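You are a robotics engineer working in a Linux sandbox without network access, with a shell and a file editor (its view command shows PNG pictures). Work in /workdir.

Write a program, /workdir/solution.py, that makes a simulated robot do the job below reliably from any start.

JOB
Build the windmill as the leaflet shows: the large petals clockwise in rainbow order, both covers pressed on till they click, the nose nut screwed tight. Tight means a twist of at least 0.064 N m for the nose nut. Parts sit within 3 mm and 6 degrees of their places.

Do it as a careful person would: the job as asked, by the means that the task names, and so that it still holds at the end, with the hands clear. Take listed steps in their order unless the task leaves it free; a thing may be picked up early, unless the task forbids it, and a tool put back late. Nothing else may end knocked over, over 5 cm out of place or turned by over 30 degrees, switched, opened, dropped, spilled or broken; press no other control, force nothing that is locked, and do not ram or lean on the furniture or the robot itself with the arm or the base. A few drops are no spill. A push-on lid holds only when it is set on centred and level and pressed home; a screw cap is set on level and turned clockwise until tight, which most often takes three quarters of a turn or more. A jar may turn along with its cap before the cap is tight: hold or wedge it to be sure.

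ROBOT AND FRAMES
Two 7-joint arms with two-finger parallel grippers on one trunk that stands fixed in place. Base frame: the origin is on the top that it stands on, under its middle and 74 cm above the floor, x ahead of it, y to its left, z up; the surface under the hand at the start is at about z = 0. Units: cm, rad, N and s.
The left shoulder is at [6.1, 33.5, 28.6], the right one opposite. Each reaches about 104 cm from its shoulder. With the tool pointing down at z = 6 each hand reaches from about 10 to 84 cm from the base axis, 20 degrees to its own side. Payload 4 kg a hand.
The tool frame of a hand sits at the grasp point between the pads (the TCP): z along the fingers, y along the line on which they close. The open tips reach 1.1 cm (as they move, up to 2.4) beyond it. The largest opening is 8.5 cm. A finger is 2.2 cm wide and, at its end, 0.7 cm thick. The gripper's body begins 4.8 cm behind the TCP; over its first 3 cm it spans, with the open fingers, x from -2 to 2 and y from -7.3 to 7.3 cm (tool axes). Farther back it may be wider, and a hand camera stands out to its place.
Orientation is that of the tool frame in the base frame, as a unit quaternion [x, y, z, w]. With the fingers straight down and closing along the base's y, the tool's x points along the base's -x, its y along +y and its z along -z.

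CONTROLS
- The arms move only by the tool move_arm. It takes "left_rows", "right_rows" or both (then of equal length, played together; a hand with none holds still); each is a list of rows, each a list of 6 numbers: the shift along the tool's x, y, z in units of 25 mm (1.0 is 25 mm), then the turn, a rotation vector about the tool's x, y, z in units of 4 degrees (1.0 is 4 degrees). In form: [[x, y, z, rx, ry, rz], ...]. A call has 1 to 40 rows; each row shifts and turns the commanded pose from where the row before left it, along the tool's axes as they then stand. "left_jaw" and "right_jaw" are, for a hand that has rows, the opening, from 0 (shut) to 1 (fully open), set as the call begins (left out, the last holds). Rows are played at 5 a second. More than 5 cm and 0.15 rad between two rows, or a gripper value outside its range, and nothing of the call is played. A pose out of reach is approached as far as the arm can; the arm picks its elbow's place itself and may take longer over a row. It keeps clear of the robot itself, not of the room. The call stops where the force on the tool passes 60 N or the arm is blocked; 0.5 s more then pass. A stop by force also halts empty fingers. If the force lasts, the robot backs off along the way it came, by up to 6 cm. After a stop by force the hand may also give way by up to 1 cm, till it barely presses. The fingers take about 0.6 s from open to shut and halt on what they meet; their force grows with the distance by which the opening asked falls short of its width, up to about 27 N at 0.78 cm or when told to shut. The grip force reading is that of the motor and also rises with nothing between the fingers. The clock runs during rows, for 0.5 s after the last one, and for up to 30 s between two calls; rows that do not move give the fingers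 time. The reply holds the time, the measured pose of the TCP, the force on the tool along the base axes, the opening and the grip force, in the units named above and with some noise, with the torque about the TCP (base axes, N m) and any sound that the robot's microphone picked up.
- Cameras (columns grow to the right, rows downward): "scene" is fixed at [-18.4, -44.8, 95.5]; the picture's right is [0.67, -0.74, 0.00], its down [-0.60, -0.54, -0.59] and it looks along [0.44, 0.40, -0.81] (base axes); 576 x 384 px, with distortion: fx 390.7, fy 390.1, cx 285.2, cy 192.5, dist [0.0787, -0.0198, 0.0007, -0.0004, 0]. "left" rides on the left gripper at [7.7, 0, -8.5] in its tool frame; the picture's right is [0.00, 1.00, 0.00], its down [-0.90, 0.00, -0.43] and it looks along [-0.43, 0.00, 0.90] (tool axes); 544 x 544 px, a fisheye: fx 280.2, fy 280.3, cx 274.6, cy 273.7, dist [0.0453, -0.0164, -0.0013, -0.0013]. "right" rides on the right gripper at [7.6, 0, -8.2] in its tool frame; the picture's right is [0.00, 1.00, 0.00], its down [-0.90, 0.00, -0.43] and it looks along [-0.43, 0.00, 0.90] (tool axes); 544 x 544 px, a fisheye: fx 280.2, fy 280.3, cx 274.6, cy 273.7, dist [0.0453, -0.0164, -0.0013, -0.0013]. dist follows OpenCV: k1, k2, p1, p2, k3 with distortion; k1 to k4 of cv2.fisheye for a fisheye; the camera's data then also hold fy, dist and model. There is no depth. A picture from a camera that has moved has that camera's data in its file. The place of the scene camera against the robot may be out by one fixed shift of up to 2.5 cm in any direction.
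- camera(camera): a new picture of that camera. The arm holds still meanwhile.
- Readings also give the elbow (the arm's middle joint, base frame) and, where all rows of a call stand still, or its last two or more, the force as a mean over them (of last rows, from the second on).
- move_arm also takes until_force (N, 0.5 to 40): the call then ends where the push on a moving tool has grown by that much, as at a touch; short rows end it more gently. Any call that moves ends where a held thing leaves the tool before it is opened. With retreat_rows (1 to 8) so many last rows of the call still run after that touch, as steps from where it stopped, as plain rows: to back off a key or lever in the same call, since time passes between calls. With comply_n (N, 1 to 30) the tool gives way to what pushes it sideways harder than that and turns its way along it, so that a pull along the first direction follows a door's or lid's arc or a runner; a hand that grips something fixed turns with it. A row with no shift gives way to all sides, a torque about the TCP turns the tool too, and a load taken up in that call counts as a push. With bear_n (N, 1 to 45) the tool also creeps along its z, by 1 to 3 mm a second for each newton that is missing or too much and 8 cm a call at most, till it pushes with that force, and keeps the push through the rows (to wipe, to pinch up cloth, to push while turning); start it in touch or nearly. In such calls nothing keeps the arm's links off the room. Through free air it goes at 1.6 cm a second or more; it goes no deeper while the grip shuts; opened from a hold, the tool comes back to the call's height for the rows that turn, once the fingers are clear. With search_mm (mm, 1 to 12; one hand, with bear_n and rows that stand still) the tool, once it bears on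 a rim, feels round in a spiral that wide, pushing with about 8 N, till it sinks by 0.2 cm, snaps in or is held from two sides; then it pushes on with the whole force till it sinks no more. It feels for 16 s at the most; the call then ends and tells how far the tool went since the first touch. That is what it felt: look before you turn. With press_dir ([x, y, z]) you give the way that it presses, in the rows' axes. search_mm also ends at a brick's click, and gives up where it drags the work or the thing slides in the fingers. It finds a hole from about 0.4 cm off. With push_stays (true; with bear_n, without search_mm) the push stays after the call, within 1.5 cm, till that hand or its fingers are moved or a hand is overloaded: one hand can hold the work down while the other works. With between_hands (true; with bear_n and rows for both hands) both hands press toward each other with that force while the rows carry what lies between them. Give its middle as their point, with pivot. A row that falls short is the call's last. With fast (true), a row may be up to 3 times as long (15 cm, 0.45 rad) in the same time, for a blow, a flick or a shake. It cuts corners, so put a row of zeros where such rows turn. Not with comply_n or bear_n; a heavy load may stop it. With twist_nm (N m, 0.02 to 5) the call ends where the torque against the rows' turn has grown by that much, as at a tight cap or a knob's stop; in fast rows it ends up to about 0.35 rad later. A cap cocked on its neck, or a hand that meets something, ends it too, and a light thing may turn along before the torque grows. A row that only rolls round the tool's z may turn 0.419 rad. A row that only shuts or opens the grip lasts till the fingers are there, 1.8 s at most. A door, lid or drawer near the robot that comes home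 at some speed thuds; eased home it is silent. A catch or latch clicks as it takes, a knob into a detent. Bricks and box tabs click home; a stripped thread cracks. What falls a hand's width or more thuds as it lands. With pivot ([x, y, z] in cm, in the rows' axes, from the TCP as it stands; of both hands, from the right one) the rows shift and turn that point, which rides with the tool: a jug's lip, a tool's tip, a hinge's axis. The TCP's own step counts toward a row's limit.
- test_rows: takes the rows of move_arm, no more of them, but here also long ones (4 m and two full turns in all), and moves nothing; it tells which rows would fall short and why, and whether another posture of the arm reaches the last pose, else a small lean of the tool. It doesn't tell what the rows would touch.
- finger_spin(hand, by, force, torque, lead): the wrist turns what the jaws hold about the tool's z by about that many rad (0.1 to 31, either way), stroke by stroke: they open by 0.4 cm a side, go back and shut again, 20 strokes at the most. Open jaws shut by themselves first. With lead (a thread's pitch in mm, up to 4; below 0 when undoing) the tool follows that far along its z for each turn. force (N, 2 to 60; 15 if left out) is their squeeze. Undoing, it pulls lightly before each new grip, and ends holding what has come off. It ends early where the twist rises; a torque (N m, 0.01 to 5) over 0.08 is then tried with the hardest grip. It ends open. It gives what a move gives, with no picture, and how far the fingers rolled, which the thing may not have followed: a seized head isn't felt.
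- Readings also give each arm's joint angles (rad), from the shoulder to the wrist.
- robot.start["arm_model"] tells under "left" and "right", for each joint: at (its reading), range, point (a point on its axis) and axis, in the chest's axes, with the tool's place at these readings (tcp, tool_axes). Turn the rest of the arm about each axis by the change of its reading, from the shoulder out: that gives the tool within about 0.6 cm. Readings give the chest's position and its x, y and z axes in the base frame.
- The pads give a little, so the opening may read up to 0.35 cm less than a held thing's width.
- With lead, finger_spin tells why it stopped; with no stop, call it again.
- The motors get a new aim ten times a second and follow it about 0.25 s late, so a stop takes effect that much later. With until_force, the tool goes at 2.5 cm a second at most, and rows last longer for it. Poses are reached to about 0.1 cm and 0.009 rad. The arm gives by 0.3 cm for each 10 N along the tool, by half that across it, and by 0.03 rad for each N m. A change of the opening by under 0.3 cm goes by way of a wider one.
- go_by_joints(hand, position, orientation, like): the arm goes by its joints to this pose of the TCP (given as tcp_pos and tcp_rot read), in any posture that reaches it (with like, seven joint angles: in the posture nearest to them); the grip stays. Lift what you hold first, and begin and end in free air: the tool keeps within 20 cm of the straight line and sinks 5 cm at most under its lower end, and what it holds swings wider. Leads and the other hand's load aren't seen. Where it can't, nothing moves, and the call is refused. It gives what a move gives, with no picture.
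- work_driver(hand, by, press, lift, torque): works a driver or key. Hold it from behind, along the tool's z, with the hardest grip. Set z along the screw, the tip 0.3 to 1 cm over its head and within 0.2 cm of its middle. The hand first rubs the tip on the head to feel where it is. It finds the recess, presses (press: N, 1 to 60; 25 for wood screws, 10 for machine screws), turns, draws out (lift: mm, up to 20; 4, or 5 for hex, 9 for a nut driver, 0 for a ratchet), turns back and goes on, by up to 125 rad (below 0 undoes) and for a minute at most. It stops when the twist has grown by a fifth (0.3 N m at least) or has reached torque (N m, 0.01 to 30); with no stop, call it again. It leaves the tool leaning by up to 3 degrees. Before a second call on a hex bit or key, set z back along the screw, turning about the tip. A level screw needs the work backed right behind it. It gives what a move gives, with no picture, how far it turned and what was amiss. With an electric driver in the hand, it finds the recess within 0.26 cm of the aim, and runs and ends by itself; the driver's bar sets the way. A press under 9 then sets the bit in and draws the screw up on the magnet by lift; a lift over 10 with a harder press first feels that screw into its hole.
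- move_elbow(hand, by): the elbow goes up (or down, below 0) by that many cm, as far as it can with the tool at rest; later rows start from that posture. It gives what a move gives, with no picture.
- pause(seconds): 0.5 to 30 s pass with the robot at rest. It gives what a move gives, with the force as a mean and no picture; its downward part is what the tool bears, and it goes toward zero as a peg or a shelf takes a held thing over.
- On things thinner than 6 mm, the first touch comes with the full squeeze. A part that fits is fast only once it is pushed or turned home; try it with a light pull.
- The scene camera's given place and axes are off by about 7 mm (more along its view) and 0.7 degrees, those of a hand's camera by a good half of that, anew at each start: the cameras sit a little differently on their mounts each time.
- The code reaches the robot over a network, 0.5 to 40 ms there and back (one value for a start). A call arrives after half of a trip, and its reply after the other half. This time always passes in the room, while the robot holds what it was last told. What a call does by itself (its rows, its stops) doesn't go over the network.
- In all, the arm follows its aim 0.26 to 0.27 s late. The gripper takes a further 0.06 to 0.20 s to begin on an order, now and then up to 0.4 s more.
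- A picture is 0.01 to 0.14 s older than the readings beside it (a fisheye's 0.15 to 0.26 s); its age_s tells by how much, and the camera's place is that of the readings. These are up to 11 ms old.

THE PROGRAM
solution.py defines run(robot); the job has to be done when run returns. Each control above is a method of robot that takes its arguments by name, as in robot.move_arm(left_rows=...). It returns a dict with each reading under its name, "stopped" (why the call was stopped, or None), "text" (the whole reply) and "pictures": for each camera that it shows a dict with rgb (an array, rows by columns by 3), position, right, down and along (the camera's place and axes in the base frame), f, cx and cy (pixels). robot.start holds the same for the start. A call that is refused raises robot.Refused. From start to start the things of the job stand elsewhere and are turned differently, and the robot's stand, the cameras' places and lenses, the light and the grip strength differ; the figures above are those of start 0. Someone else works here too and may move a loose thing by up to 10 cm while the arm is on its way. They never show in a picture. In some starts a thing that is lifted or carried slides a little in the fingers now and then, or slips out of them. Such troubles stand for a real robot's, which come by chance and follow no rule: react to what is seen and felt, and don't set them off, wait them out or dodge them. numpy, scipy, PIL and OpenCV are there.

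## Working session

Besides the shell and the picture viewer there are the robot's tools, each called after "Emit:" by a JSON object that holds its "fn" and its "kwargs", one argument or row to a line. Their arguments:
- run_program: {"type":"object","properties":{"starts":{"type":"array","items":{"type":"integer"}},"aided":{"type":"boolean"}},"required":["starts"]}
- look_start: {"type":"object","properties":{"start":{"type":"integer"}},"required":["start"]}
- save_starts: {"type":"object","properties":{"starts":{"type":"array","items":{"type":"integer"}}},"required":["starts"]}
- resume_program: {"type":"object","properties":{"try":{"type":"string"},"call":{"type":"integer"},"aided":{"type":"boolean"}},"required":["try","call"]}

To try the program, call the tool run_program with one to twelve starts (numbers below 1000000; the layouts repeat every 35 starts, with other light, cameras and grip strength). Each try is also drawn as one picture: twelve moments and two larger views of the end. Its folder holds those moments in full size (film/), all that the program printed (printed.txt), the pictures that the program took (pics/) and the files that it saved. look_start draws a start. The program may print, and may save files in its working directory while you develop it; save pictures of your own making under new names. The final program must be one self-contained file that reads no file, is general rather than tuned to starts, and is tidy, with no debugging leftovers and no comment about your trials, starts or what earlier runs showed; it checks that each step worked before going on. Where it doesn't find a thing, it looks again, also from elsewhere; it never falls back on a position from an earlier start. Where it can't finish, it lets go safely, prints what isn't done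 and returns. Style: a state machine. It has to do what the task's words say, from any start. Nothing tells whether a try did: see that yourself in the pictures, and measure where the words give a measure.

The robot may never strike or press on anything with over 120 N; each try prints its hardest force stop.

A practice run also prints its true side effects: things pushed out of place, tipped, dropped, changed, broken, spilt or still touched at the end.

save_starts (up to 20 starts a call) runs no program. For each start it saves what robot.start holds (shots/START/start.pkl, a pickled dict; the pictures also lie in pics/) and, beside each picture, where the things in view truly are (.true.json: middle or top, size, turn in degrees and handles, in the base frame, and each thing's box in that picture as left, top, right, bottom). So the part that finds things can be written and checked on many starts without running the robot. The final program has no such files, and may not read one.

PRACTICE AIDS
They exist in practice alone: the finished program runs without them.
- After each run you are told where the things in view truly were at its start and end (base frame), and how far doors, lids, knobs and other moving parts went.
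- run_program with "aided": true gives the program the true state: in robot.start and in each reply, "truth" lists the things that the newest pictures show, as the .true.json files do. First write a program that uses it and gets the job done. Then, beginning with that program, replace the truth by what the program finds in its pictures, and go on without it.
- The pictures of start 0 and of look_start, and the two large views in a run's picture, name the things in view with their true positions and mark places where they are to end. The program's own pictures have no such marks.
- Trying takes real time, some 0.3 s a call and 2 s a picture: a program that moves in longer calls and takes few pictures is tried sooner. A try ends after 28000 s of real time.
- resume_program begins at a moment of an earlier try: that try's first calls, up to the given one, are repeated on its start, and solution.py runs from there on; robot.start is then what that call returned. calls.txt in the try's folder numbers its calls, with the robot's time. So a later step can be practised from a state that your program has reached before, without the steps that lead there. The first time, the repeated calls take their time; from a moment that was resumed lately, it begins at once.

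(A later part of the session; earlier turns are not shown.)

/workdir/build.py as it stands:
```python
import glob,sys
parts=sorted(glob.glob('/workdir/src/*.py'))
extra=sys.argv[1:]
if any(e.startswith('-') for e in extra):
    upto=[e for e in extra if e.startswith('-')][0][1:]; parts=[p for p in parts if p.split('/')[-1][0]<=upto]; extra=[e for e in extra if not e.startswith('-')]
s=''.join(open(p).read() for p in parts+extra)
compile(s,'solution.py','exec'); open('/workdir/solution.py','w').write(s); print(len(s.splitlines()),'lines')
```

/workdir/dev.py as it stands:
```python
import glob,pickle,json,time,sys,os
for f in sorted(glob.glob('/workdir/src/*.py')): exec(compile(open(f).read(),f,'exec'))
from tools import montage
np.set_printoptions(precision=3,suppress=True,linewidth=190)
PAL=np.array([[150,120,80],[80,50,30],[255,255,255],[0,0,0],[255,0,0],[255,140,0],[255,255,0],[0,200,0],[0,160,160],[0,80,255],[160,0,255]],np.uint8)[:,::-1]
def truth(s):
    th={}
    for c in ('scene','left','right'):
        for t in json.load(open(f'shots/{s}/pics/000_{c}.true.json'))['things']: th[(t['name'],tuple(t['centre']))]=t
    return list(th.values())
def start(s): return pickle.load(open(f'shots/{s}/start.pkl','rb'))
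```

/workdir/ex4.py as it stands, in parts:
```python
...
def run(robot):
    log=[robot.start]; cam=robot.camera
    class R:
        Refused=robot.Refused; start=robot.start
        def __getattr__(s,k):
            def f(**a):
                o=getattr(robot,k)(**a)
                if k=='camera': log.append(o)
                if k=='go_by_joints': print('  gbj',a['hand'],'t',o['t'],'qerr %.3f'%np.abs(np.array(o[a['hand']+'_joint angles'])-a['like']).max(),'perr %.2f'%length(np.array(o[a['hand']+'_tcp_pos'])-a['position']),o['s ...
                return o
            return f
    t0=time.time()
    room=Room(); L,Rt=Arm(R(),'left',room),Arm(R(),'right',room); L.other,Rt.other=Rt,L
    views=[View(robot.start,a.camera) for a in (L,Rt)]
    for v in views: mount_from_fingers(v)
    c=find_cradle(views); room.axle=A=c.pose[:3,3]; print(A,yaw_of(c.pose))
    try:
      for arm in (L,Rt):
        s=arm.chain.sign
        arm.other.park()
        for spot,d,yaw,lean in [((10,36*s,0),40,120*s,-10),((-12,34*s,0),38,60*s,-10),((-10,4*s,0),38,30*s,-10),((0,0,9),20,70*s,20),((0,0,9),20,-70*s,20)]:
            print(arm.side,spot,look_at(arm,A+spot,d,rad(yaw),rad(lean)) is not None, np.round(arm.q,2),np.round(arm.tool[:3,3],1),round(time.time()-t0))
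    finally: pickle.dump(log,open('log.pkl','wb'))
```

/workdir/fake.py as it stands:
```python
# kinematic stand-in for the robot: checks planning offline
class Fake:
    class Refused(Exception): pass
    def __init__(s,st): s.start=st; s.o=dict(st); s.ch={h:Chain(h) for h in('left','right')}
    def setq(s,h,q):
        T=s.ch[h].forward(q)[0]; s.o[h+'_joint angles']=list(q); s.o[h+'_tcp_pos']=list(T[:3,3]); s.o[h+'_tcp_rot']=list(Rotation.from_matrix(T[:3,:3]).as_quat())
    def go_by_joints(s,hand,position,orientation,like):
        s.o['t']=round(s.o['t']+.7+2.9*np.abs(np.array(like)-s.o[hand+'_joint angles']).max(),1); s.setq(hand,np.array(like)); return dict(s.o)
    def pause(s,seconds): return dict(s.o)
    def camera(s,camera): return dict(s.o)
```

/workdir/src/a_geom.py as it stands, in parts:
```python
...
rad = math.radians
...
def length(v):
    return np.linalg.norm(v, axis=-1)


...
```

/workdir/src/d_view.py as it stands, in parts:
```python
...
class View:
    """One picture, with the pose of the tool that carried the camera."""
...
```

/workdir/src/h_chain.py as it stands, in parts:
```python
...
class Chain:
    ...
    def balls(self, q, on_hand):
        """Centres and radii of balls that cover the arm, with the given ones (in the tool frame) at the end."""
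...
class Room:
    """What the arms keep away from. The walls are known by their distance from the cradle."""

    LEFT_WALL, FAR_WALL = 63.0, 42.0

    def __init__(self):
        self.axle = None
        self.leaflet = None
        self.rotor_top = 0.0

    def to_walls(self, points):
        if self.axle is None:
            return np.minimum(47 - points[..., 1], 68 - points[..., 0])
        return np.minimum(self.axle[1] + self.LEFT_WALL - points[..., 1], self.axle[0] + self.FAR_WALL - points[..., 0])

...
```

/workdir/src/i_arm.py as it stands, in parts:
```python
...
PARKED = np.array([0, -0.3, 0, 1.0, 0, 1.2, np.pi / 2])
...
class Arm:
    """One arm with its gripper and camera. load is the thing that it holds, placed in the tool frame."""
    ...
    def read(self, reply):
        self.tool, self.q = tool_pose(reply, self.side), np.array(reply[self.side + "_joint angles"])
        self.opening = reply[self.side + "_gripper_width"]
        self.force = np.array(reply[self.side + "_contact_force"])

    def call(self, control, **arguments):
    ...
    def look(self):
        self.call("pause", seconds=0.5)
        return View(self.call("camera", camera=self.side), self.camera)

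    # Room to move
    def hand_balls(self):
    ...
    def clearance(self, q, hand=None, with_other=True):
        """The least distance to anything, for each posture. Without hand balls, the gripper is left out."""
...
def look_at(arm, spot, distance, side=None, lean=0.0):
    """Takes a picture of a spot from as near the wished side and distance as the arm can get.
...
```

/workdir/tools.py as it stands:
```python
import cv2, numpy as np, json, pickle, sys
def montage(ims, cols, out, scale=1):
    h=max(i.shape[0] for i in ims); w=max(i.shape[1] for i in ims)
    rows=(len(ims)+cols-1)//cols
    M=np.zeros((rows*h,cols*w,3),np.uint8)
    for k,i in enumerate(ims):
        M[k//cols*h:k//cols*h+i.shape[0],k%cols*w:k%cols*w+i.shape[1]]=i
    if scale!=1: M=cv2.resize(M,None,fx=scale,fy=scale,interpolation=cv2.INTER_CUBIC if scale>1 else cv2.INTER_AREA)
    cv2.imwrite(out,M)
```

Emit:
{"fn": "run_program", "kwargs": {
  "starts": [0,3,9,17]
}}

```text
start 0: the program crashed; ended at 23 s after 5 calls; force stops 0; side effects: none; picture: runs/007_start0/film.png
truly, at the start (base frame, cm): axle collar middle [25.2, 1.9, 0.7], turned 125.0 degrees; large hub middle [19.7, 33.6, 2.0], turned 82.0 degrees; large petal middle [41.2, 7.5, 1.2], turned -170.0 degrees; large petal middle [8.4, -14.9, 1.2], turned 14.0 degrees; large petal middle [41.9, -26.6, 2.9], turned -90.0 degrees; large petal middle [36.2, 29.1, 1.2], turned -125.0 degrees; large petal middle [30.4, -18.0, 2.3], turned -74.0 degrees; large petal middle [17.5, 5.1, 1.2], turned 80.0 degrees; small hub middle [16.1, -41.2, 2.0], turned -1.0 degrees; small petal middle [41.6, -13.5, 1.4], turned 106.0 degrees; small petal middle [59.1, -31.5, 1.4], turned 138.0 degrees; small petal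 middle [53.9, -16.3, 1.4], turned -124.0 degrees; large hub cover middle [32.6, 48.1, 0.8], turned 79.0 degrees; small hub cover middle [29.9, -36.7, 0.8], turned -118.0 degrees; nose nut middle [14.3, 20.1, 0.9], turned 147.0 degrees; windmill stick middle [47.1, -3.0, 8.0], turned -90.0 degrees
truly, at the end (base frame, cm): axle collar middle [25.2, 1.9, 0.7], turned 125.0 degrees; large hub middle [19.7, 33.6, 2.0], turned 82.0 degrees; large petal middle [41.2, 7.5, 1.2], turned -170.0 degrees; large petal middle [8.4, -14.9, 1.2], turned 14.0 degrees; large petal middle [41.9, -26.6, 2.9], turned -90.0 degrees; large petal middle [36.2, 29.1, 1.2], turned -125.0 degrees; large petal middle [30.4, -18.0, 2.3], turned -74.0 degrees; large petal middle [17.5, 5.1, 1.2], turned 80.0 degrees; small hub middle [16.1, -41.2, 2.0], turned -1.0 degrees; small petal middle [41.6, -13.5, 1.4], turned 106.0 degrees; small petal middle [59.1, -31.5, 1.4], turned 138.0 degrees; small petal middle [53.9, -16.3, 1.4], turned -124.0 degrees; large hub cover middle [32.6, 48.1, 0.8], turned 79.0 degrees; small hub cover middle [29.9, -36.7, 0.8], turned -118.0 degrees; nose nut middle [14.3, 20.1, 0.9], turned 147.0 degrees; leaflet middle [63.5, 28.2, 13.3], turned -94.0 degrees
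[ 3.39983707e+01 -3.12858574e+00 -4.78077794e-07] -0.005564777461205696
  gbj right t 6.7 qerr 0.023 perr 0.06 None
  gbj left t 14.4 qerr 0.033 perr 0.08 None
  gbj left t 21.9 qerr 0.005 perr 0.04 None
Traceback (most recent call last):
  File "solution.py", line 1098, in run
    print(arm.side,spot,look_at(arm,A+spot,d,rad(yaw),rad(lean)) is not None, np.round(arm.q,2),np.round(arm.tool[:3,3],1),round(time.time()-t0))
                        ~~~~~~~^^^^^^^^^^^^^^^^^^^^^^^^^^^^^^^^^
  File "solution.py", line 1074, in look_at
    return arm.look() if arm.go_to_one_of(tools, costs) else None
           ~~~~~~~~^^
  File "solution.py", line 926, in look
    return View(self.call("camera", camera=self.side), self.camera)
                ~~~~~~~~~^^^^^^^^^^^^^^^^^^^^^^^^^^^^
  File "solution.py", line 916, in call
    self.read(reply)
    ~~~~~~~~~^^^^^^^
  File "solution.py", line 907, in read
    self.tool, self.q = tool_pose(reply, self.side), np.array(reply[self.side + "_joint angles"])
                        ~~~~~~~~~^^^^^^^^^^^^^^^^^^
  File "solution.py", line 368, in tool_pose
    return pose(reply[side + "_tcp_pos"], Rotation.from_quat(reply[side + "_tcp_rot"]).as_matrix())
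                ~~~~~^^^^^^^^^^^^^^^^^^^
KeyError: 'left_tcp_pos'

start 3: the program crashed; ended at 8 s after 4 calls; force stops 0; side effects: none; picture: runs/007_start3/film.png
truly, at the start (base frame, cm): axle collar middle [28.0, 50.0, 0.7], turned -120.0 degrees; large hub middle [14.9, 66.9, 2.0], turned -6.0 degrees; large petal middle [17.1, 47.3, 1.2], turned 145.0 degrees; large petal middle [4.1, 13.5, 1.2], turned -57.0 degrees; large petal middle [19.1, 22.5, 1.2], turned -166.0 degrees; large petal middle [39.1, 46.7, 1.2], turned 125.0 degrees; large petal middle [27.6, -1.3, 1.6], turned 12.0 degrees; large petal middle [28.9, 33.4, 1.2], turned -8.0 degrees; small hub middle [29.7, -23.9, 2.0], turned -46.0 degrees; small petal middle [54.0, -3.5, 1.4], turned 90.0 degrees; small petal middle [49.6, -12.9, 1.4], turned 7.0 degrees; small petal middle [38.1, 8.8, 1.4], turned 179.0 degrees; large hub cover middle [31.6, 63.5, 0.8], turned -144.0 degrees; small hub cover middle [8.6, -15.7, 0.8], turned -152.0 degrees; nose nut middle [33.2, 15.4, 0.9], turned 17.0 degrees; leaflet middle [58.1, 47.6, 13.3], turned -90.0 degrees
truly, at the end (base frame, cm): axle collar middle [28.0, 50.0, 0.7], turned -120.0 degrees; large hub middle [14.9, 66.9, 2.0], turned -6.0 degrees; large petal middle [17.1, 47.3, 1.2], turned 145.0 degrees; large petal middle [4.1, 13.5, 1.2], turned -57.0 degrees; large petal middle [19.1, 22.5, 1.2], turned -166.0 degrees; large petal middle [39.1, 46.7, 1.2], turned 125.0 degrees; large petal middle [27.6, -1.3, 1.6], turned 12.0 degrees; large petal middle [28.9, 33.4, 1.2], turned -8.0 degrees; small hub middle [29.7, -23.9, 2.0], turned -46.0 degrees; small petal middle [54.0, -3.5, 1.4], turned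 90.0 degrees; small petal middle [49.6, -12.9, 1.4], turned 7.0 degrees; small petal middle [38.1, 8.8, 1.4], turned 179.0 degrees; large hub cover middle [31.6, 63.5, 0.8], turned -144.0 degrees; small hub cover middle [8.6, -15.7, 0.8], turned -152.0 degrees; nose nut middle [33.2, 15.4, 0.9], turned 17.0 degrees; leaflet middle [58.1, 47.6, 13.3], turned -90.0 degrees
[ 2.88389123e+01  2.17033507e+01 -1.12235672e-06] -0.0029661747201903304
  gbj right t 4.7 qerr 0.037 perr 0.08 None
  gbj left t 6.7 qerr 0.021 perr 0.07 None
Traceback (most recent call last):
  File "solution.py", line 1098, in run
    print(arm.side,spot,look_at(arm,A+spot,d,rad(yaw),rad(lean)) is not None, np.round(arm.q,2),np.round(arm.tool[:3,3],1),round(time.time()-t0))
                        ~~~~~~~^^^^^^^^^^^^^^^^^^^^^^^^^^^^^^^^^
  File "solution.py", line 1074, in look_at
    return arm.look() if arm.go_to_one_of(tools, costs) else None
           ~~~~~~~~^^
  File "solution.py", line 926, in look
    return View(self.call("camera", camera=self.side), self.camera)
                ~~~~~~~~~^^^^^^^^^^^^^^^^^^^^^^^^^^^^
  File "solution.py", line 916, in call
    self.read(reply)
    ~~~~~~~~~^^^^^^^
  File "solution.py", line 907, in read
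    self.tool, self.q = tool_pose(reply, self.side), np.array(reply[self.side + "_joint angles"])
                        ~~~~~~~~~^^^^^^^^^^^^^^^^^^
  File "solution.py", line 368, in tool_pose
    return pose(reply[side + "_tcp_pos"], Rotation.from_quat(reply[side + "_tcp_rot"]).as_matrix())
                ~~~~~^^^^^^^^^^^^^^^^^^^
KeyError: 'left_tcp_pos'

start 9: the program crashed; ended at 22 s after 6 calls; force stops 0; side effects: none; picture: runs/007_start9/film.png
truly, at the start (base frame, cm): axle collar middle [8.2, -25.0, 0.7], turned 115.0 degrees; large hub middle [33.3, 16.7, 2.0], turned 109.0 degrees; large petal middle [44.1, 1.6, 1.2], turned 164.0 degrees; large petal middle [45.5, -61.3, 1.2], turned -54.0 degrees; large petal middle [20.8, -41.1, 1.2], turned -150.0 degrees; large petal middle [35.9, -13.9, 1.2], turned 103.0 degrees; large petal middle [14.1, -9.1, 1.2], turned 167.0 degrees; large petal middle [27.5, 0.0, 1.4], turned 159.0 degrees; small hub middle [21.4, -73.8, 2.0], turned 159.0 degrees; small petal middle [40.8, -38.7, 1.0], turned 42.0 degrees; small petal middle [62.8, -48.3, 1.4], turned -40.0 degrees; small petal middle [58.2, -30.8, 1.4], turned -28.0 degrees; large hub cover middle [46.2, 23.9, 0.8], turned -11.0 degrees; small hub cover middle [37.6, -30.9, 0.8], turned -77.0 degrees; nose nut middle [28.4, -61.5, 0.9], turned -89.0 degrees; leaflet middle [64.2, 6.6, 13.3], turned -93.0 degrees
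truly, at the end (base frame, cm): large hub middle [33.3, 16.7, 2.0], turned 109.0 degrees; large petal middle [44.1, 1.6, 1.2], turned 164.0 degrees; large petal middle [45.5, -61.3, 1.2], turned -54.0 degrees; large petal middle [20.8, -41.1, 1.2], turned -150.0 degrees; large petal middle [35.9, -13.9, 1.2], turned 103.0 degrees; large petal middle [14.1, -9.1, 1.2], turned 167.0 degrees; large petal middle [27.5, 0.0, 1.4], turned 159.0 degrees; small hub middle [21.4, -73.8, 2.0], turned 159.0 degrees; small petal middle [40.8, -38.7, 1.0], turned 42.0 degrees; small petal middle [62.8, -48.3, 1.4], turned -40.0 degrees; small petal middle [58.2, -30.8, 1.4], turned -28.0 degrees; large hub cover middle [46.2, 23.9, 0.8], turned -11.0 degrees; small hub cover middle [37.6, -30.9, 0.8], turned -77.0 degrees; nose nut middle [28.4, -61.5, 0.9], turned -89.0 degrees; leaflet middle [64.2, 6.6, 13.3], turned -93.0 degrees; windmill stick middle [47.1, -23.0, 8.0], turned -90.0 degrees
[ 3.39379246e+01 -2.29463993e+01 -2.32359624e-07] -0.01895704384671838
  gbj right t 4.7 qerr 0.026 perr 0.08 None
  gbj left t 6.4 qerr 0.049 perr 0.03 None
  gbj left t 13.7 qerr 0.012 perr 0.04 None
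  gbj left t 20.9 qerr 0.033 perr 0.02 None
Traceback (most recent call last):
  File "solution.py", line 1098, in run
    print(arm.side,spot,look_at(arm,A+spot,d,rad(yaw),rad(lean)) is not None, np.round(arm.q,2),np.round(arm.tool[:3,3],1),round(time.time()-t0))
                        ~~~~~~~^^^^^^^^^^^^^^^^^^^^^^^^^^^^^^^^^
  File "solution.py", line 1074, in look_at
    return arm.look() if arm.go_to_one_of(tools, costs) else None
           ~~~~~~~~^^
  File "solution.py", line 926, in look
    return View(self.call("camera", camera=self.side), self.camera)
                ~~~~~~~~~^^^^^^^^^^^^^^^^^^^^^^^^^^^^
  File "solution.py", line 916, in call
    self.read(reply)
    ~~~~~~~~~^^^^^^^
  File "solution.py", line 907, in read
    self.tool, self.q = tool_pose(reply, self.side), np.array(reply[self.side + "_joint angles"])
                        ~~~~~~~~~^^^^^^^^^^^^^^^^^^
  File "solution.py", line 368, in tool_pose
    return pose(reply[side + "_tcp_pos"], Rotation.from_quat(reply[side + "_tcp_rot"]).as_matrix())
                ~~~~~^^^^^^^^^^^^^^^^^^^
KeyError: 'left_tcp_pos'

start 17: the program crashed; ended at 21 s after 5 calls; force stops 0; side effects: none; picture: runs/007_start17/film.png
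truly, at the start (base frame, cm): axle collar middle [51.1, -29.4, 0.7], turned 97.0 degrees; large hub middle [12.2, 20.0, 2.0], turned 3.0 degrees; large petal middle [27.1, -7.9, 1.2], turned 130.0 degrees; large petal middle [23.5, -28.1, 1.2], turned 1.0 degrees; large petal middle [33.2, -45.1, 1.2], turned -58.0 degrees; large petal middle [37.6, 15.4, 1.2], turned 69.0 degrees; large petal middle [51.0, -52.3, 1.2], turned -43.0 degrees; large petal middle [13.2, -14.5, 1.2], turned 177.0 degrees; small hub middle [10.1, -43.8, 2.0], turned 53.0 degrees; small petal middle [21.9, -45.6, 1.4], turned -48.0 degrees; small petal middle [38.7, -9.4, 1.4], turned -51.0 degrees; small petal middle [46.8, -41.1, 1.1], turned -110.0 degrees; large hub cover middle [30.1, 28.7, 0.8], turned 80.0 degrees; small hub cover middle [29.7, -56.6, 0.8], turned -81.0 degrees; nose nut middle [36.3, -24.9, 0.9], turned 137.0 degrees; windmill stick middle [42.1, -18.0, 8.0], turned -90.0 degrees
truly, at the end (base frame, cm): axle collar middle [51.1, -29.4, 0.7], turned 97.0 degrees; large hub middle [12.2, 20.0, 2.0], turned 3.0 degrees; large petal middle [27.1, -7.9, 1.2], turned 130.0 degrees; large petal middle [23.5, -28.1, 1.2], turned 1.0 degrees; large petal middle [33.2, -45.1, 1.2], turned -58.0 degrees; large petal middle [37.6, 15.4, 1.2], turned 69.0 degrees; large petal middle [51.0, -52.3, 1.2], turned -43.0 degrees; large petal middle [13.2, -14.5, 1.2], turned 177.0 degrees; small hub middle [10.1, -43.8, 2.0], turned 53.0 degrees; small petal middle [21.9, -45.6, 1.4], turned -48.0 degrees; small petal middle [38.7, -9.4, 1.4], turned -51.0 degrees; small petal middle [46.8, -41.1, 1.1], turned -110.0 degrees; large hub cover middle [30.1, 28.7, 0.8],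 turned 80.0 degrees; small hub cover middle [29.7, -56.6, 0.8], turned -81.0 degrees; nose nut middle [36.3, -24.9, 0.9], turned 137.0 degrees; leaflet middle [58.9, 12.3, 13.3], turned -88.0 degrees
[ 2.89998971e+01 -1.83519457e+01 -1.04782748e-06] 0.005020134303431078
  gbj right t 4.8 qerr 0.026 perr 0.06 None
  gbj left t 12.5 qerr 0.011 perr 0.05 None
  gbj left t 20.0 qerr 0.038 perr 0.05 None
Traceback (most recent call last):
  File "solution.py", line 1098, in run
    print(arm.side,spot,look_at(arm,A+spot,d,rad(yaw),rad(lean)) is not None, np.round(arm.q,2),np.round(arm.tool[:3,3],1),round(time.time()-t0))
                        ~~~~~~~^^^^^^^^^^^^^^^^^^^^^^^^^^^^^^^^^
  File "solution.py", line 1074, in look_at
    return arm.look() if arm.go_to_one_of(tools, costs) else None
           ~~~~~~~~^^
  File "solution.py", line 926, in look
    return View(self.call("camera", camera=self.side), self.camera)
                ~~~~~~~~~^^^^^^^^^^^^^^^^^^^^^^^^^^^^
  File "solution.py", line 916, in call
    self.read(reply)
    ~~~~~~~~~^^^^^^^
  File "solution.py", line 907, in read
    self.tool, self.q = tool_pose(reply, self.side), np.array(reply[self.side + "_joint angles"])
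                        ~~~~~~~~~^^^^^^^^^^^^^^^^^^
  File "solution.py", line 368, in tool_pose
    return pose(reply[side + "_tcp_pos"], Rotation.from_quat(reply[side + "_tcp_rot"]).as_matrix())
                ~~~~~^^^^^^^^^^^^^^^^^^^
KeyError: 'left_tcp_pos'
```

```bash
ls /workdir/runs
```

```text
003_start1
004_start1
005_start0
006_start0
007_start0
007_start17
007_start3
007_start9
```

```bash
cd /workdir && python3 - <<'E'
s=open('src/i_arm.py').read()
s=s.replace('''        self.call("pause", seconds=0.5)
        return View(self.call("camera", camera=self.side), self.camera)
''','''        readings = self.call("pause", seconds=0.5)
        return View({**readings, "pictures": self.robot.camera(camera=self.side)["pictures"]}, self.camera)
''')
open('src/i_arm.py','w').write(s)
s=open('src/h_chain.py').read()
s=s.replace("63.0, 42.0","64.5, 43.0").replace("47 - points[..., 1]","41 - points[..., 1]")
open('src/h_chain.py','w').write(s)
s=open('ex4.py').read()
s=s.replace("if k=='camera': log.append(o)","if k=='pause': s.last=o\n                if k=='camera': log.append({**s.last,'pictures':o['pictures']})")
s=s.replace("if k=='go_by_joints': print(","if k=='go_by_joints' and (np.abs(np.array(o[a['hand']+'_joint angles'])-a['like']).max()>.1 or length(np.array(o[a['hand']+'_tcp_pos'])-a['position'])>.2): print(")
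s=s.replace("print(arm.side,spot,look_at(arm,A+spot,d,rad(yaw),rad(lean)) is not None, np.round(arm.q,2),np.round(arm.tool[:3,3],1),round(time.time()-t0))","if look_at(arm,A+spot,d,rad(yaw),rad(lean)) is None: print('no view',arm.side,spot)")
s=s.replace("finally: pickle","finally: print('real',time.time()-t0,time.ctime()); pickle")
open('ex4.py','w').write(s)
E
cat > tmp/v.py <<'E'
exec(open('dev.py').read()); exec(open('fake.py').read()); exec(open('ex4.py').read())
for s in (9,22,23): run(Fake(start(s)))
E
python3 tmp/v.py; rm -f log.pkl; python3 build.py ex4.py
```

```text
[ 33.938 -22.946  -0.   ] -0.01895704384671838
real 3.2659268379211426 Mon Dec 21 16:40:48 2026
1100 lines
Traceback (most recent call last):
  File "/workdir/tmp/v.py", line 2, in <module>
    for s in (9,22,23): run(Fake(start(s)))
                        ~~~^^^^^^^^^^^^^^^^
  File "<string>", line 23, in run
  File "/workdir/src/i_arm.py", line 151, in park
    raise Trouble(f"the {self.side} arm has no way to its rest")
Trouble: the left arm has no way to its rest
```

Emit:
{"fn": "run_program", "kwargs": {
  "starts": [0,3,9,16,1,12]
}}

```text
start 0: the program ran to its end; ended at 81 s after 35 calls; force stops 0; side effects: none; picture: runs/008_start0/film.png
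truly, at the start (base frame, cm): axle collar middle [25.2, 1.9, 0.7], turned 125.0 degrees; large hub middle [19.7, 33.6, 2.0], turned 82.0 degrees; large petal middle [41.2, 7.5, 1.2], turned -170.0 degrees; large petal middle [8.4, -14.9, 1.2], turned 14.0 degrees; large petal middle [41.9, -26.6, 2.9], turned -90.0 degrees; large petal middle [36.2, 29.1, 1.2], turned -125.0 degrees; large petal middle [30.4, -18.0, 2.3], turned -74.0 degrees; large petal middle [17.5, 5.1, 1.2], turned 80.0 degrees; small hub middle [16.1, -41.2, 2.0], turned -1.0 degrees; small petal middle [41.6, -13.5, 1.4], turned 106.0 degrees; small petal middle [59.1, -31.5, 1.4], turned 138.0 degrees; small petal middle [53.9, -16.3, 1.4], turned -124.0 degrees; large hub cover middle [32.6, 48.1, 0.8], turned 79.0 degrees; small hub cover middle [29.9, -36.7, 0.8], turned -118.0 degrees; nose nut middle [14.3, 20.1, 0.9], turned 147.0 degrees; windmill stick middle [47.1, -3.0, 8.0], turned -90.0 degrees
truly, at the end (base frame, cm): axle collar middle [25.2, 1.9, 0.7], turned 125.0 degrees; large hub middle [19.7, 33.6, 2.0], turned 82.0 degrees; large petal middle [41.2, 7.5, 1.2], turned -170.0 degrees; large petal middle [8.4, -14.9, 1.2], turned 14.0 degrees; large petal middle [41.9, -26.6, 2.9], turned -90.0 degrees; large petal middle [36.2, 29.1, 1.2], turned -125.0 degrees; large petal middle [30.4, -18.0, 2.3], turned -74.0 degrees; large petal middle [17.5, 5.1, 1.2], turned 80.0 degrees; small hub middle [16.1, -41.2, 2.0], turned -1.0 degrees; small petal middle [41.6, -13.5, 1.4], turned 106.0 degrees; small petal middle [59.1, -31.5, 1.4], turned 138.0 degrees; small petal middle [53.9, -16.3, 1.4], turned -124.0 degrees; large hub cover middle [32.6, 48.1, 0.8], turned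 79.0 degrees; small hub cover middle [29.9, -36.7, 0.8], turned -118.0 degrees; nose nut middle [14.3, 20.1, 0.9], turned 147.0 degrees; windmill stick middle [47.1, -3.0, 8.0], turned -90.0 degrees
[ 3.39983707e+01 -3.12858574e+00 -4.78077794e-07] -0.005564777461205696
  gbj left t 29.6 qerr 0.154 perr 0.11 None
real 99.21686267852783 Mon Dec 21 16:43:04 2026

start 3: the program ran to its end; ended at 68 s after 36 calls; force stops 0; side effects: none; picture: runs/008_start3/film.png
truly, at the start (base frame, cm): axle collar middle [28.0, 50.0, 0.7], turned -120.0 degrees; large hub middle [14.9, 66.9, 2.0], turned -6.0 degrees; large petal middle [17.1, 47.3, 1.2], turned 145.0 degrees; large petal middle [4.1, 13.5, 1.2], turned -57.0 degrees; large petal middle [19.1, 22.5, 1.2], turned -166.0 degrees; large petal middle [39.1, 46.7, 1.2], turned 125.0 degrees; large petal middle [27.6, -1.3, 1.6], turned 12.0 degrees; large petal middle [28.9, 33.4, 1.2], turned -8.0 degrees; small hub middle [29.7, -23.9, 2.0], turned -46.0 degrees; small petal middle [54.0, -3.5, 1.4], turned 90.0 degrees; small petal middle [49.6, -12.9, 1.4], turned 7.0 degrees; small petal middle [38.1, 8.8, 1.4], turned 179.0 degrees; large hub cover middle [31.6, 63.5, 0.8], turned -144.0 degrees; small hub cover middle [8.6, -15.7, 0.8], turned -152.0 degrees; nose nut middle [33.2, 15.4, 0.9], turned 17.0 degrees; leaflet middle [58.1, 47.6, 13.3], turned -90.0 degrees
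truly, at the end (base frame, cm): axle collar middle [28.0, 50.0, 0.7], turned -120.0 degrees; large hub middle [14.9, 66.9, 2.0], turned -6.0 degrees; large petal middle [17.1, 47.3, 1.2], turned 145.0 degrees; large petal middle [4.1, 13.5, 1.2], turned -57.0 degrees; large petal middle [19.1, 22.5, 1.2], turned -166.0 degrees; large petal middle [39.1, 46.7, 1.2], turned 125.0 degrees; large petal middle [27.6, -1.3, 1.6], turned 12.0 degrees; large petal middle [28.9, 33.4, 1.2], turned -8.0 degrees; small hub middle [29.7, -23.9, 2.0], turned -46.0 degrees; small petal middle [54.0, -3.5, 1.4], turned 90.0 degrees; small petal middle [49.6, -12.9, 1.4], turned 7.0 degrees; small petal middle [38.1, 8.8, 1.4], turned 179.0 degrees; large hub cover middle [31.6, 63.5, 0.8], turned -144.0 degrees; small hub cover middle [8.6, -15.7, 0.8], turned -152.0 degrees; nose nut middle [33.2, 15.4, 0.9], turned 17.0 degrees; windmill stick middle [42.1, 22.0, 8.0], turned -90.0 degrees
[ 2.88389123e+01  2.17033507e+01 -1.12235672e-06] -0.0029661747201903304
  gbj right t 37.7 qerr 0.104 perr 0.06 None
real 93.2123715877533 Mon Dec 21 16:43:00 2026

start 9: the program crashed; ended at 47 s after 20 calls; force stops 0; side effects: none; picture: runs/008_start9/film.png
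truly, at the start (base frame, cm): axle collar middle [8.2, -25.0, 0.7], turned 115.0 degrees; large hub middle [33.3, 16.7, 2.0], turned 109.0 degrees; large petal middle [44.1, 1.6, 1.2], turned 164.0 degrees; large petal middle [45.5, -61.3, 1.2], turned -54.0 degrees; large petal middle [20.8, -41.1, 1.2], turned -150.0 degrees; large petal middle [35.9, -13.9, 1.2], turned 103.0 degrees; large petal middle [14.1, -9.1, 1.2], turned 167.0 degrees; large petal middle [27.5, 0.0, 1.4], turned 159.0 degrees; small hub middle [21.4, -73.8, 2.0], turned 159.0 degrees; small petal middle [40.8, -38.7, 1.0], turned 42.0 degrees; small petal middle [62.8, -48.3, 1.4], turned -40.0 degrees; small petal middle [58.2, -30.8, 1.4], turned -28.0 degrees; large hub cover middle [46.2, 23.9, 0.8], turned -11.0 degrees; small hub cover middle [37.6, -30.9, 0.8], turned -77.0 degrees; nose nut middle [28.4, -61.5, 0.9], turned -89.0 degrees; leaflet middle [64.2, 6.6, 13.3], turned -93.0 degrees
truly, at the end (base frame, cm): axle collar middle [8.2, -25.0, 0.7], turned 115.0 degrees; large hub middle [33.3, 16.7, 2.0], turned 109.0 degrees; large petal middle [44.1, 1.6, 1.2], turned 164.0 degrees; large petal middle [45.5, -61.3, 1.2], turned -54.0 degrees; large petal middle [20.8, -41.1, 1.2], turned -150.0 degrees; large petal middle [35.9, -13.9, 1.2], turned 103.0 degrees; large petal middle [14.1, -9.1, 1.2], turned 167.0 degrees; large petal middle [27.5, 0.0, 1.4], turned 159.0 degrees; small hub middle [21.4, -73.8, 2.0], turned 159.0 degrees; small petal middle [40.8, -38.7, 1.0], turned 42.0 degrees; small petal middle [62.8, -48.3, 1.4], turned -40.0 degrees; small petal middle [58.2, -30.8, 1.4], turned -28.0 degrees; large hub cover middle [46.2, 23.9, 0.8], turned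 -11.0 degrees; small hub cover middle [37.6, -30.9, 0.8], turned -77.0 degrees; nose nut middle [28.4, -61.5, 0.9], turned -89.0 degrees; windmill stick middle [47.1, -23.0, 8.0], turned -90.0 degrees
[ 3.39379246e+01 -2.29463993e+01 -2.32359624e-07] -0.01895704384671838
real 52.81741642951965 Mon Dec 21 16:42:55 2026
Traceback (most recent call last):
  File "solution.py", line 1097, in run
    arm.other.park()
    ~~~~~~~~~~~~~~^^
  File "solution.py", line 1036, in park
    raise Trouble(f"the {self.side} arm has no way to its rest")
<run_path>.Trouble: the left arm has no way to its rest

start 16: the program ran to its end; ended at 80 s after 36 calls; force stops 0; side effects: none; picture: runs/008_start16/film.png
truly, at the start (base frame, cm): axle collar middle [37.4, 9.4, 0.7], turned 9.0 degrees; large hub middle [17.9, 58.0, 2.0], turned -132.0 degrees; large petal middle [33.6, 40.6, 2.9], turned 90.0 degrees; large petal middle [55.0, -18.1, 1.2], turned 28.0 degrees; large petal middle [22.1, 12.7, 1.2], turned -147.0 degrees; large petal middle [45.4, 47.4, 1.2], turned -17.0 degrees; large petal middle [31.7, 0.9, 1.5], turned -172.0 degrees; large petal middle [45.4, 64.5, 1.2], turned 107.0 degrees; small hub middle [8.5, 13.0, 2.0], turned -136.0 degrees; small petal middle [23.7, -10.1, 1.4], turned 152.0 degrees; small petal middle [66.7, 7.4, 1.4], turned 51.0 degrees; small petal middle [52.2, 12.1, 1.4], turned 147.0 degrees; large hub cover middle [30.7, 27.7, 0.8], turned -77.0 degrees; small hub cover middle [37.0, -38.5, 0.8], turned 178.0 degrees; nose nut middle [14.7, -10.5, 0.9], turned 103.0 degrees; windmill stick middle [47.1, 17.0, 8.0], turned -90.0 degrees
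truly, at the end (base frame, cm): axle collar middle [37.4, 9.4, 0.7], turned 9.0 degrees; large hub middle [17.9, 58.0, 2.0], turned -132.0 degrees; large petal middle [33.6, 40.6, 2.9], turned 90.0 degrees; large petal middle [55.0, -18.1, 1.2], turned 28.0 degrees; large petal middle [22.1, 12.7, 1.2], turned -147.0 degrees; large petal middle [45.4, 47.4, 1.2], turned -17.0 degrees; large petal middle [31.7, 0.9, 1.5], turned -172.0 degrees; large petal middle [45.4, 64.5, 1.2], turned 107.0 degrees; small hub middle [8.5, 13.0, 2.0], turned -136.0 degrees; small petal middle [23.7, -10.1, 1.4], turned 152.0 degrees; small petal middle [66.7, 7.4, 1.4], turned 51.0 degrees; small petal middle [52.2, 12.1, 1.4], turned 147.0 degrees; large hub cover middle [30.7, 27.7, 0.8], turned -77.0 degrees; small hub cover middle [37.0, -38.5, 0.8], turned 178.0 degrees; nose nut middle [14.7, -10.5, 0.9], turned 103.0 degrees; windmill stick middle [47.1, 17.0, 8.0], turned -90.0 degrees
[3.40681155e+01 1.66777758e+01 2.19396709e-07] -0.0021713640859656186
  gbj left t 42.4 qerr 0.128 perr 0.12 None
  gbj right t 52.0 qerr 0.126 perr 0.06 None
real 103.86996412277222 Mon Dec 21 16:43:11 2026

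start 1: the program ran to its end; ended at 67 s after 34 calls; force stops 0; side effects: none; picture: runs/008_start1/film.png
truly, at the start (base frame, cm): axle collar middle [29.2, 5.3, 0.7], turned 5.0 degrees; large hub middle [24.6, 36.9, 2.0], turned -83.0 degrees; large petal middle [44.8, 2.8, 1.2], turned 9.0 degrees; large petal middle [25.7, -40.7, 1.2], turned 161.0 degrees; large petal middle [9.9, -12.2, 1.2], turned 110.0 degrees; large petal middle [45.6, 28.9, 1.2], turned -171.0 degrees; large petal middle [29.8, -18.9, 1.2], turned 18.0 degrees; large petal middle [12.5, 12.7, 1.2], turned -80.0 degrees; small hub middle [32.4, -55.6, 2.0], turned -167.0 degrees; small petal middle [60.6, -27.4, 1.4], turned 51.0 degrees; small petal middle [49.1, -19.1, 2.0], turned -87.0 degrees; small petal middle [25.5, -5.5, 1.4], turned -74.0 degrees; large hub cover middle [38.6, 46.0, 0.8], turned -54.0 degrees; small hub cover middle [57.3, -43.1, 0.8], turned 119.0 degrees; nose nut middle [47.0, -33.9, 0.9], turned -33.0 degrees; leaflet middle [63.9, 20.8, 13.3], turned -89.0 degrees
truly, at the end (base frame, cm): axle collar middle [29.2, 5.3, 0.7], turned 5.0 degrees; large hub middle [24.6, 36.9, 2.0], turned -83.0 degrees; large petal middle [44.8, 2.8, 1.2], turned 9.0 degrees; large petal middle [25.7, -40.7, 1.2], turned 161.0 degrees; large petal middle [9.9, -12.2, 1.2], turned 110.0 degrees; large petal middle [45.6, 28.9, 1.2], turned -171.0 degrees; large petal middle [29.8, -18.9, 1.2], turned 18.0 degrees; large petal middle [12.5, 12.7, 1.2], turned -80.0 degrees; small hub middle [32.4, -55.6, 2.0], turned -167.0 degrees; small petal middle [60.6, -27.4, 1.4], turned 51.0 degrees; small petal middle [49.1, -19.1, 2.0],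 turned -87.0 degrees; small petal middle [25.5, -5.5, 1.4], turned -74.0 degrees; large hub cover middle [38.6, 46.0, 0.8], turned -54.0 degrees; small hub cover middle [57.3, -43.1, 0.8], turned 119.0 degrees; nose nut middle [47.0, -33.9, 0.9], turned -33.0 degrees; windmill stick middle [47.1, -8.0, 8.0], turned -90.0 degrees
[ 3.38743030e+01 -7.86395160e+00 -1.60529943e-06] -0.011265598236198167
real 85.787118434906 Mon Dec 21 16:42:53 2026

start 12: the program crashed; ended at 0 s after 0 calls; force stops 0; side effects: none; picture: runs/008_start12/film.png
truly, at the start (base frame, cm): axle collar middle [25.9, -15.4, 0.7], turned 85.0 degrees; large hub middle [25.0, 38.1, 2.0], turned -151.0 degrees; large petal middle [44.7, 6.3, 1.2], turned 95.0 degrees; large petal middle [11.7, -11.9, 1.2], turned 57.0 degrees; large petal middle [63.3, -15.3, 1.2], turned 113.0 degrees; large petal middle [14.2, 15.7, 1.2], turned 170.0 degrees; large petal middle [33.4, -26.6, 2.9], turned -90.0 degrees; large petal middle [29.5, 19.8, 1.8], turned -89.0 degrees; small hub middle [51.1, -46.7, 2.0], turned -86.0 degrees; small petal middle [44.8, -35.3, 1.4], turned 29.0 degrees; small petal middle [47.7, -11.1, 1.1], turned -3.0 degrees; small petal middle [34.1, -13.1, 1.4], turned 19.0 degrees; large hub cover middle [46.0, 22.2, 0.8], turned -119.0 degrees; small hub cover middle [56.1, -37.9, 0.8], turned -98.0 degrees; nose nut middle [26.0, -0.8, 0.9], turned 154.0 degrees; windmill stick middle [47.1, -3.0, 8.0], turned -90.0 degrees
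truly, at the end (base frame, cm): axle collar middle [25.9, -15.4, 0.7], turned 85.0 degrees; large hub middle [25.0, 38.1, 2.0], turned -151.0 degrees; large petal middle [44.7, 6.3, 1.2], turned 95.0 degrees; large petal middle [11.7, -11.9, 1.2], turned 57.0 degrees; large petal middle [63.3, -15.3, 1.2], turned 113.0 degrees; large petal middle [14.2, 15.7, 1.2], turned 170.0 degrees; large petal middle [33.4, -26.6, 2.9], turned -90.0 degrees; large petal middle [29.5, 19.8, 1.8], turned -89.0 degrees; small hub middle [51.1, -46.7, 2.0], turned -86.0 degrees; small petal middle [44.8, -35.3, 1.4], turned 29.0 degrees; small petal middle [47.7, -11.1, 1.1], turned -3.0 degrees; small petal middle [34.1, -13.1, 1.4], turned 19.0 degrees; large hub cover middle [46.0, 22.2, 0.8], turned -119.0 degrees; small hub cover middle [56.1, -37.9, 0.8], turned -98.0 degrees; nose nut middle [26.0, -0.8, 0.9], turned 154.0 degrees; windmill stick middle [47.1, -3.0, 8.0], turned -90.0 degrees
[ 3.37473463e+01 -2.84790634e+00 -6.51889663e-07] -0.004774181800164618
real 2.513023853302002 Mon Dec 21 16:42:04 2026
Traceback (most recent call last):
  File "solution.py", line 1097, in run
    arm.other.park()
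    ~~~~~~~~~~~~~~^^
  File "solution.py", line 1036, in park
    raise Trouble(f"the {self.side} arm has no way to its rest")
<run_path>.Trouble: the right arm has no way to its rest
```

```bash
ls /workdir/runs
```

```text
003_start1
004_start1
005_start0
006_start0
007_start0
007_start17
007_start3
007_start9
008_start0
008_start1
008_start12
008_start16
008_start3
008_start9
```

```bash
cd /workdir && cat > tmp/v.py <<'E'
exec(open('dev.py').read()); exec(open('fake.py').read())
for s,side,A in ((9,'left',[34,-23,0]),(12,'right',[34,-3,0])):
    r=Fake(start(s)); room=Room(); room.axle=np.array(A,float); L,R=Arm(r,'left',room),Arm(r,'right',room); L.other,R.other=R,L
    a={'left':L,'right':R}[side]
    if s==9: a.q=np.array([1.28,1.04,0,.54,.31,1.73,1.07]); R.q=PARKED
    goal=np.r_[PARKED[:6],a.q[6]]; line=np.linspace(a.q,goal,12); print(a.q,a.clearance(line,a.hand_balls()))
    c,rr=a.chain.balls(line,a.hand_balls())
    for n,f in (('wall',room.to_walls),('leaf',room.to_leaflet),('mast',room.to_mast),('mill',room.to_windmill)): print(n,(f(c)-rr).min(1),(f(c)-rr).argmin(1))
    print(a.other.q)
E
python3 tmp/v.py
```

```text
[1.28 1.04 0.   0.54 0.31 1.73 1.07] [3.888 7.335 5.999 9.728 8.21  6.766 5.475 4.41  2.734 1.228 0.898 1.76 ]
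wall [13.883 12.646 11.234  9.728  8.21   6.766  5.475  4.41   2.734  1.228  0.898  1.76 ] [0 0 0 0 0 0 0 0 4 4 4 4]
leaf [15.749  8.756  5.999 11.115 15.194 20.651 26.271 31.698 36.857 41.75  45.197 46.567] [23 23 23 25 25 25 25 25 25 25  0  0]
mast [ 4.375  7.335  9.962 12.001 14.003 16.011 17.937 19.714 21.286 22.572 22.902 22.04 ] [2 3 3 4 4 4 4 4 4 4 4 4]
mill [ 3.888  7.971 15.558 23.815 32.164 40.379 48.311 55.84  58.718 59.54  60.048 60.217] [25 25 25 25 25 25 25 25  0  0  0  0]
[ 0.    -0.3    0.     1.     0.     1.2    1.571]
[-2.265 -0.73  -1.251  1.78  -0.686  1.62  -2.068] [12.675  6.881  1.357 -2.619 -1.432  1.153  4.424  8.122 11.98  15.737 19.157 22.04 ]
wall [31.225 31.049 31.586 32.357 32.16  32.376 32.789 33.153 33.249 32.918 32.099 30.829] [20 20 20 23 23 23 23 23 23 23 23 23]
leaf [33.442 32.932 33.229 34.274 36.336 39.252 42.736 46.469 50.168 53.619 56.165 56.31 ] [17 17 25 25 25 25 25 25 25 25  0  0]
mast [12.675  6.881  1.357 -2.619 -1.432  1.153  4.424  8.122 11.98  15.737 19.157 22.04 ] [3 4 4 4 4 4 4 4 4 4 4 4]
mill [30.348 31.331 33.068 35.589 37.476 38.85  40.149 41.314 42.299 43.073 43.62  43.937] [25 25 25 25  0  0  0  0  0  0  0  0]
[ 0.302  0.417 -0.436  1.271  0.171  1.489  2.423]
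```

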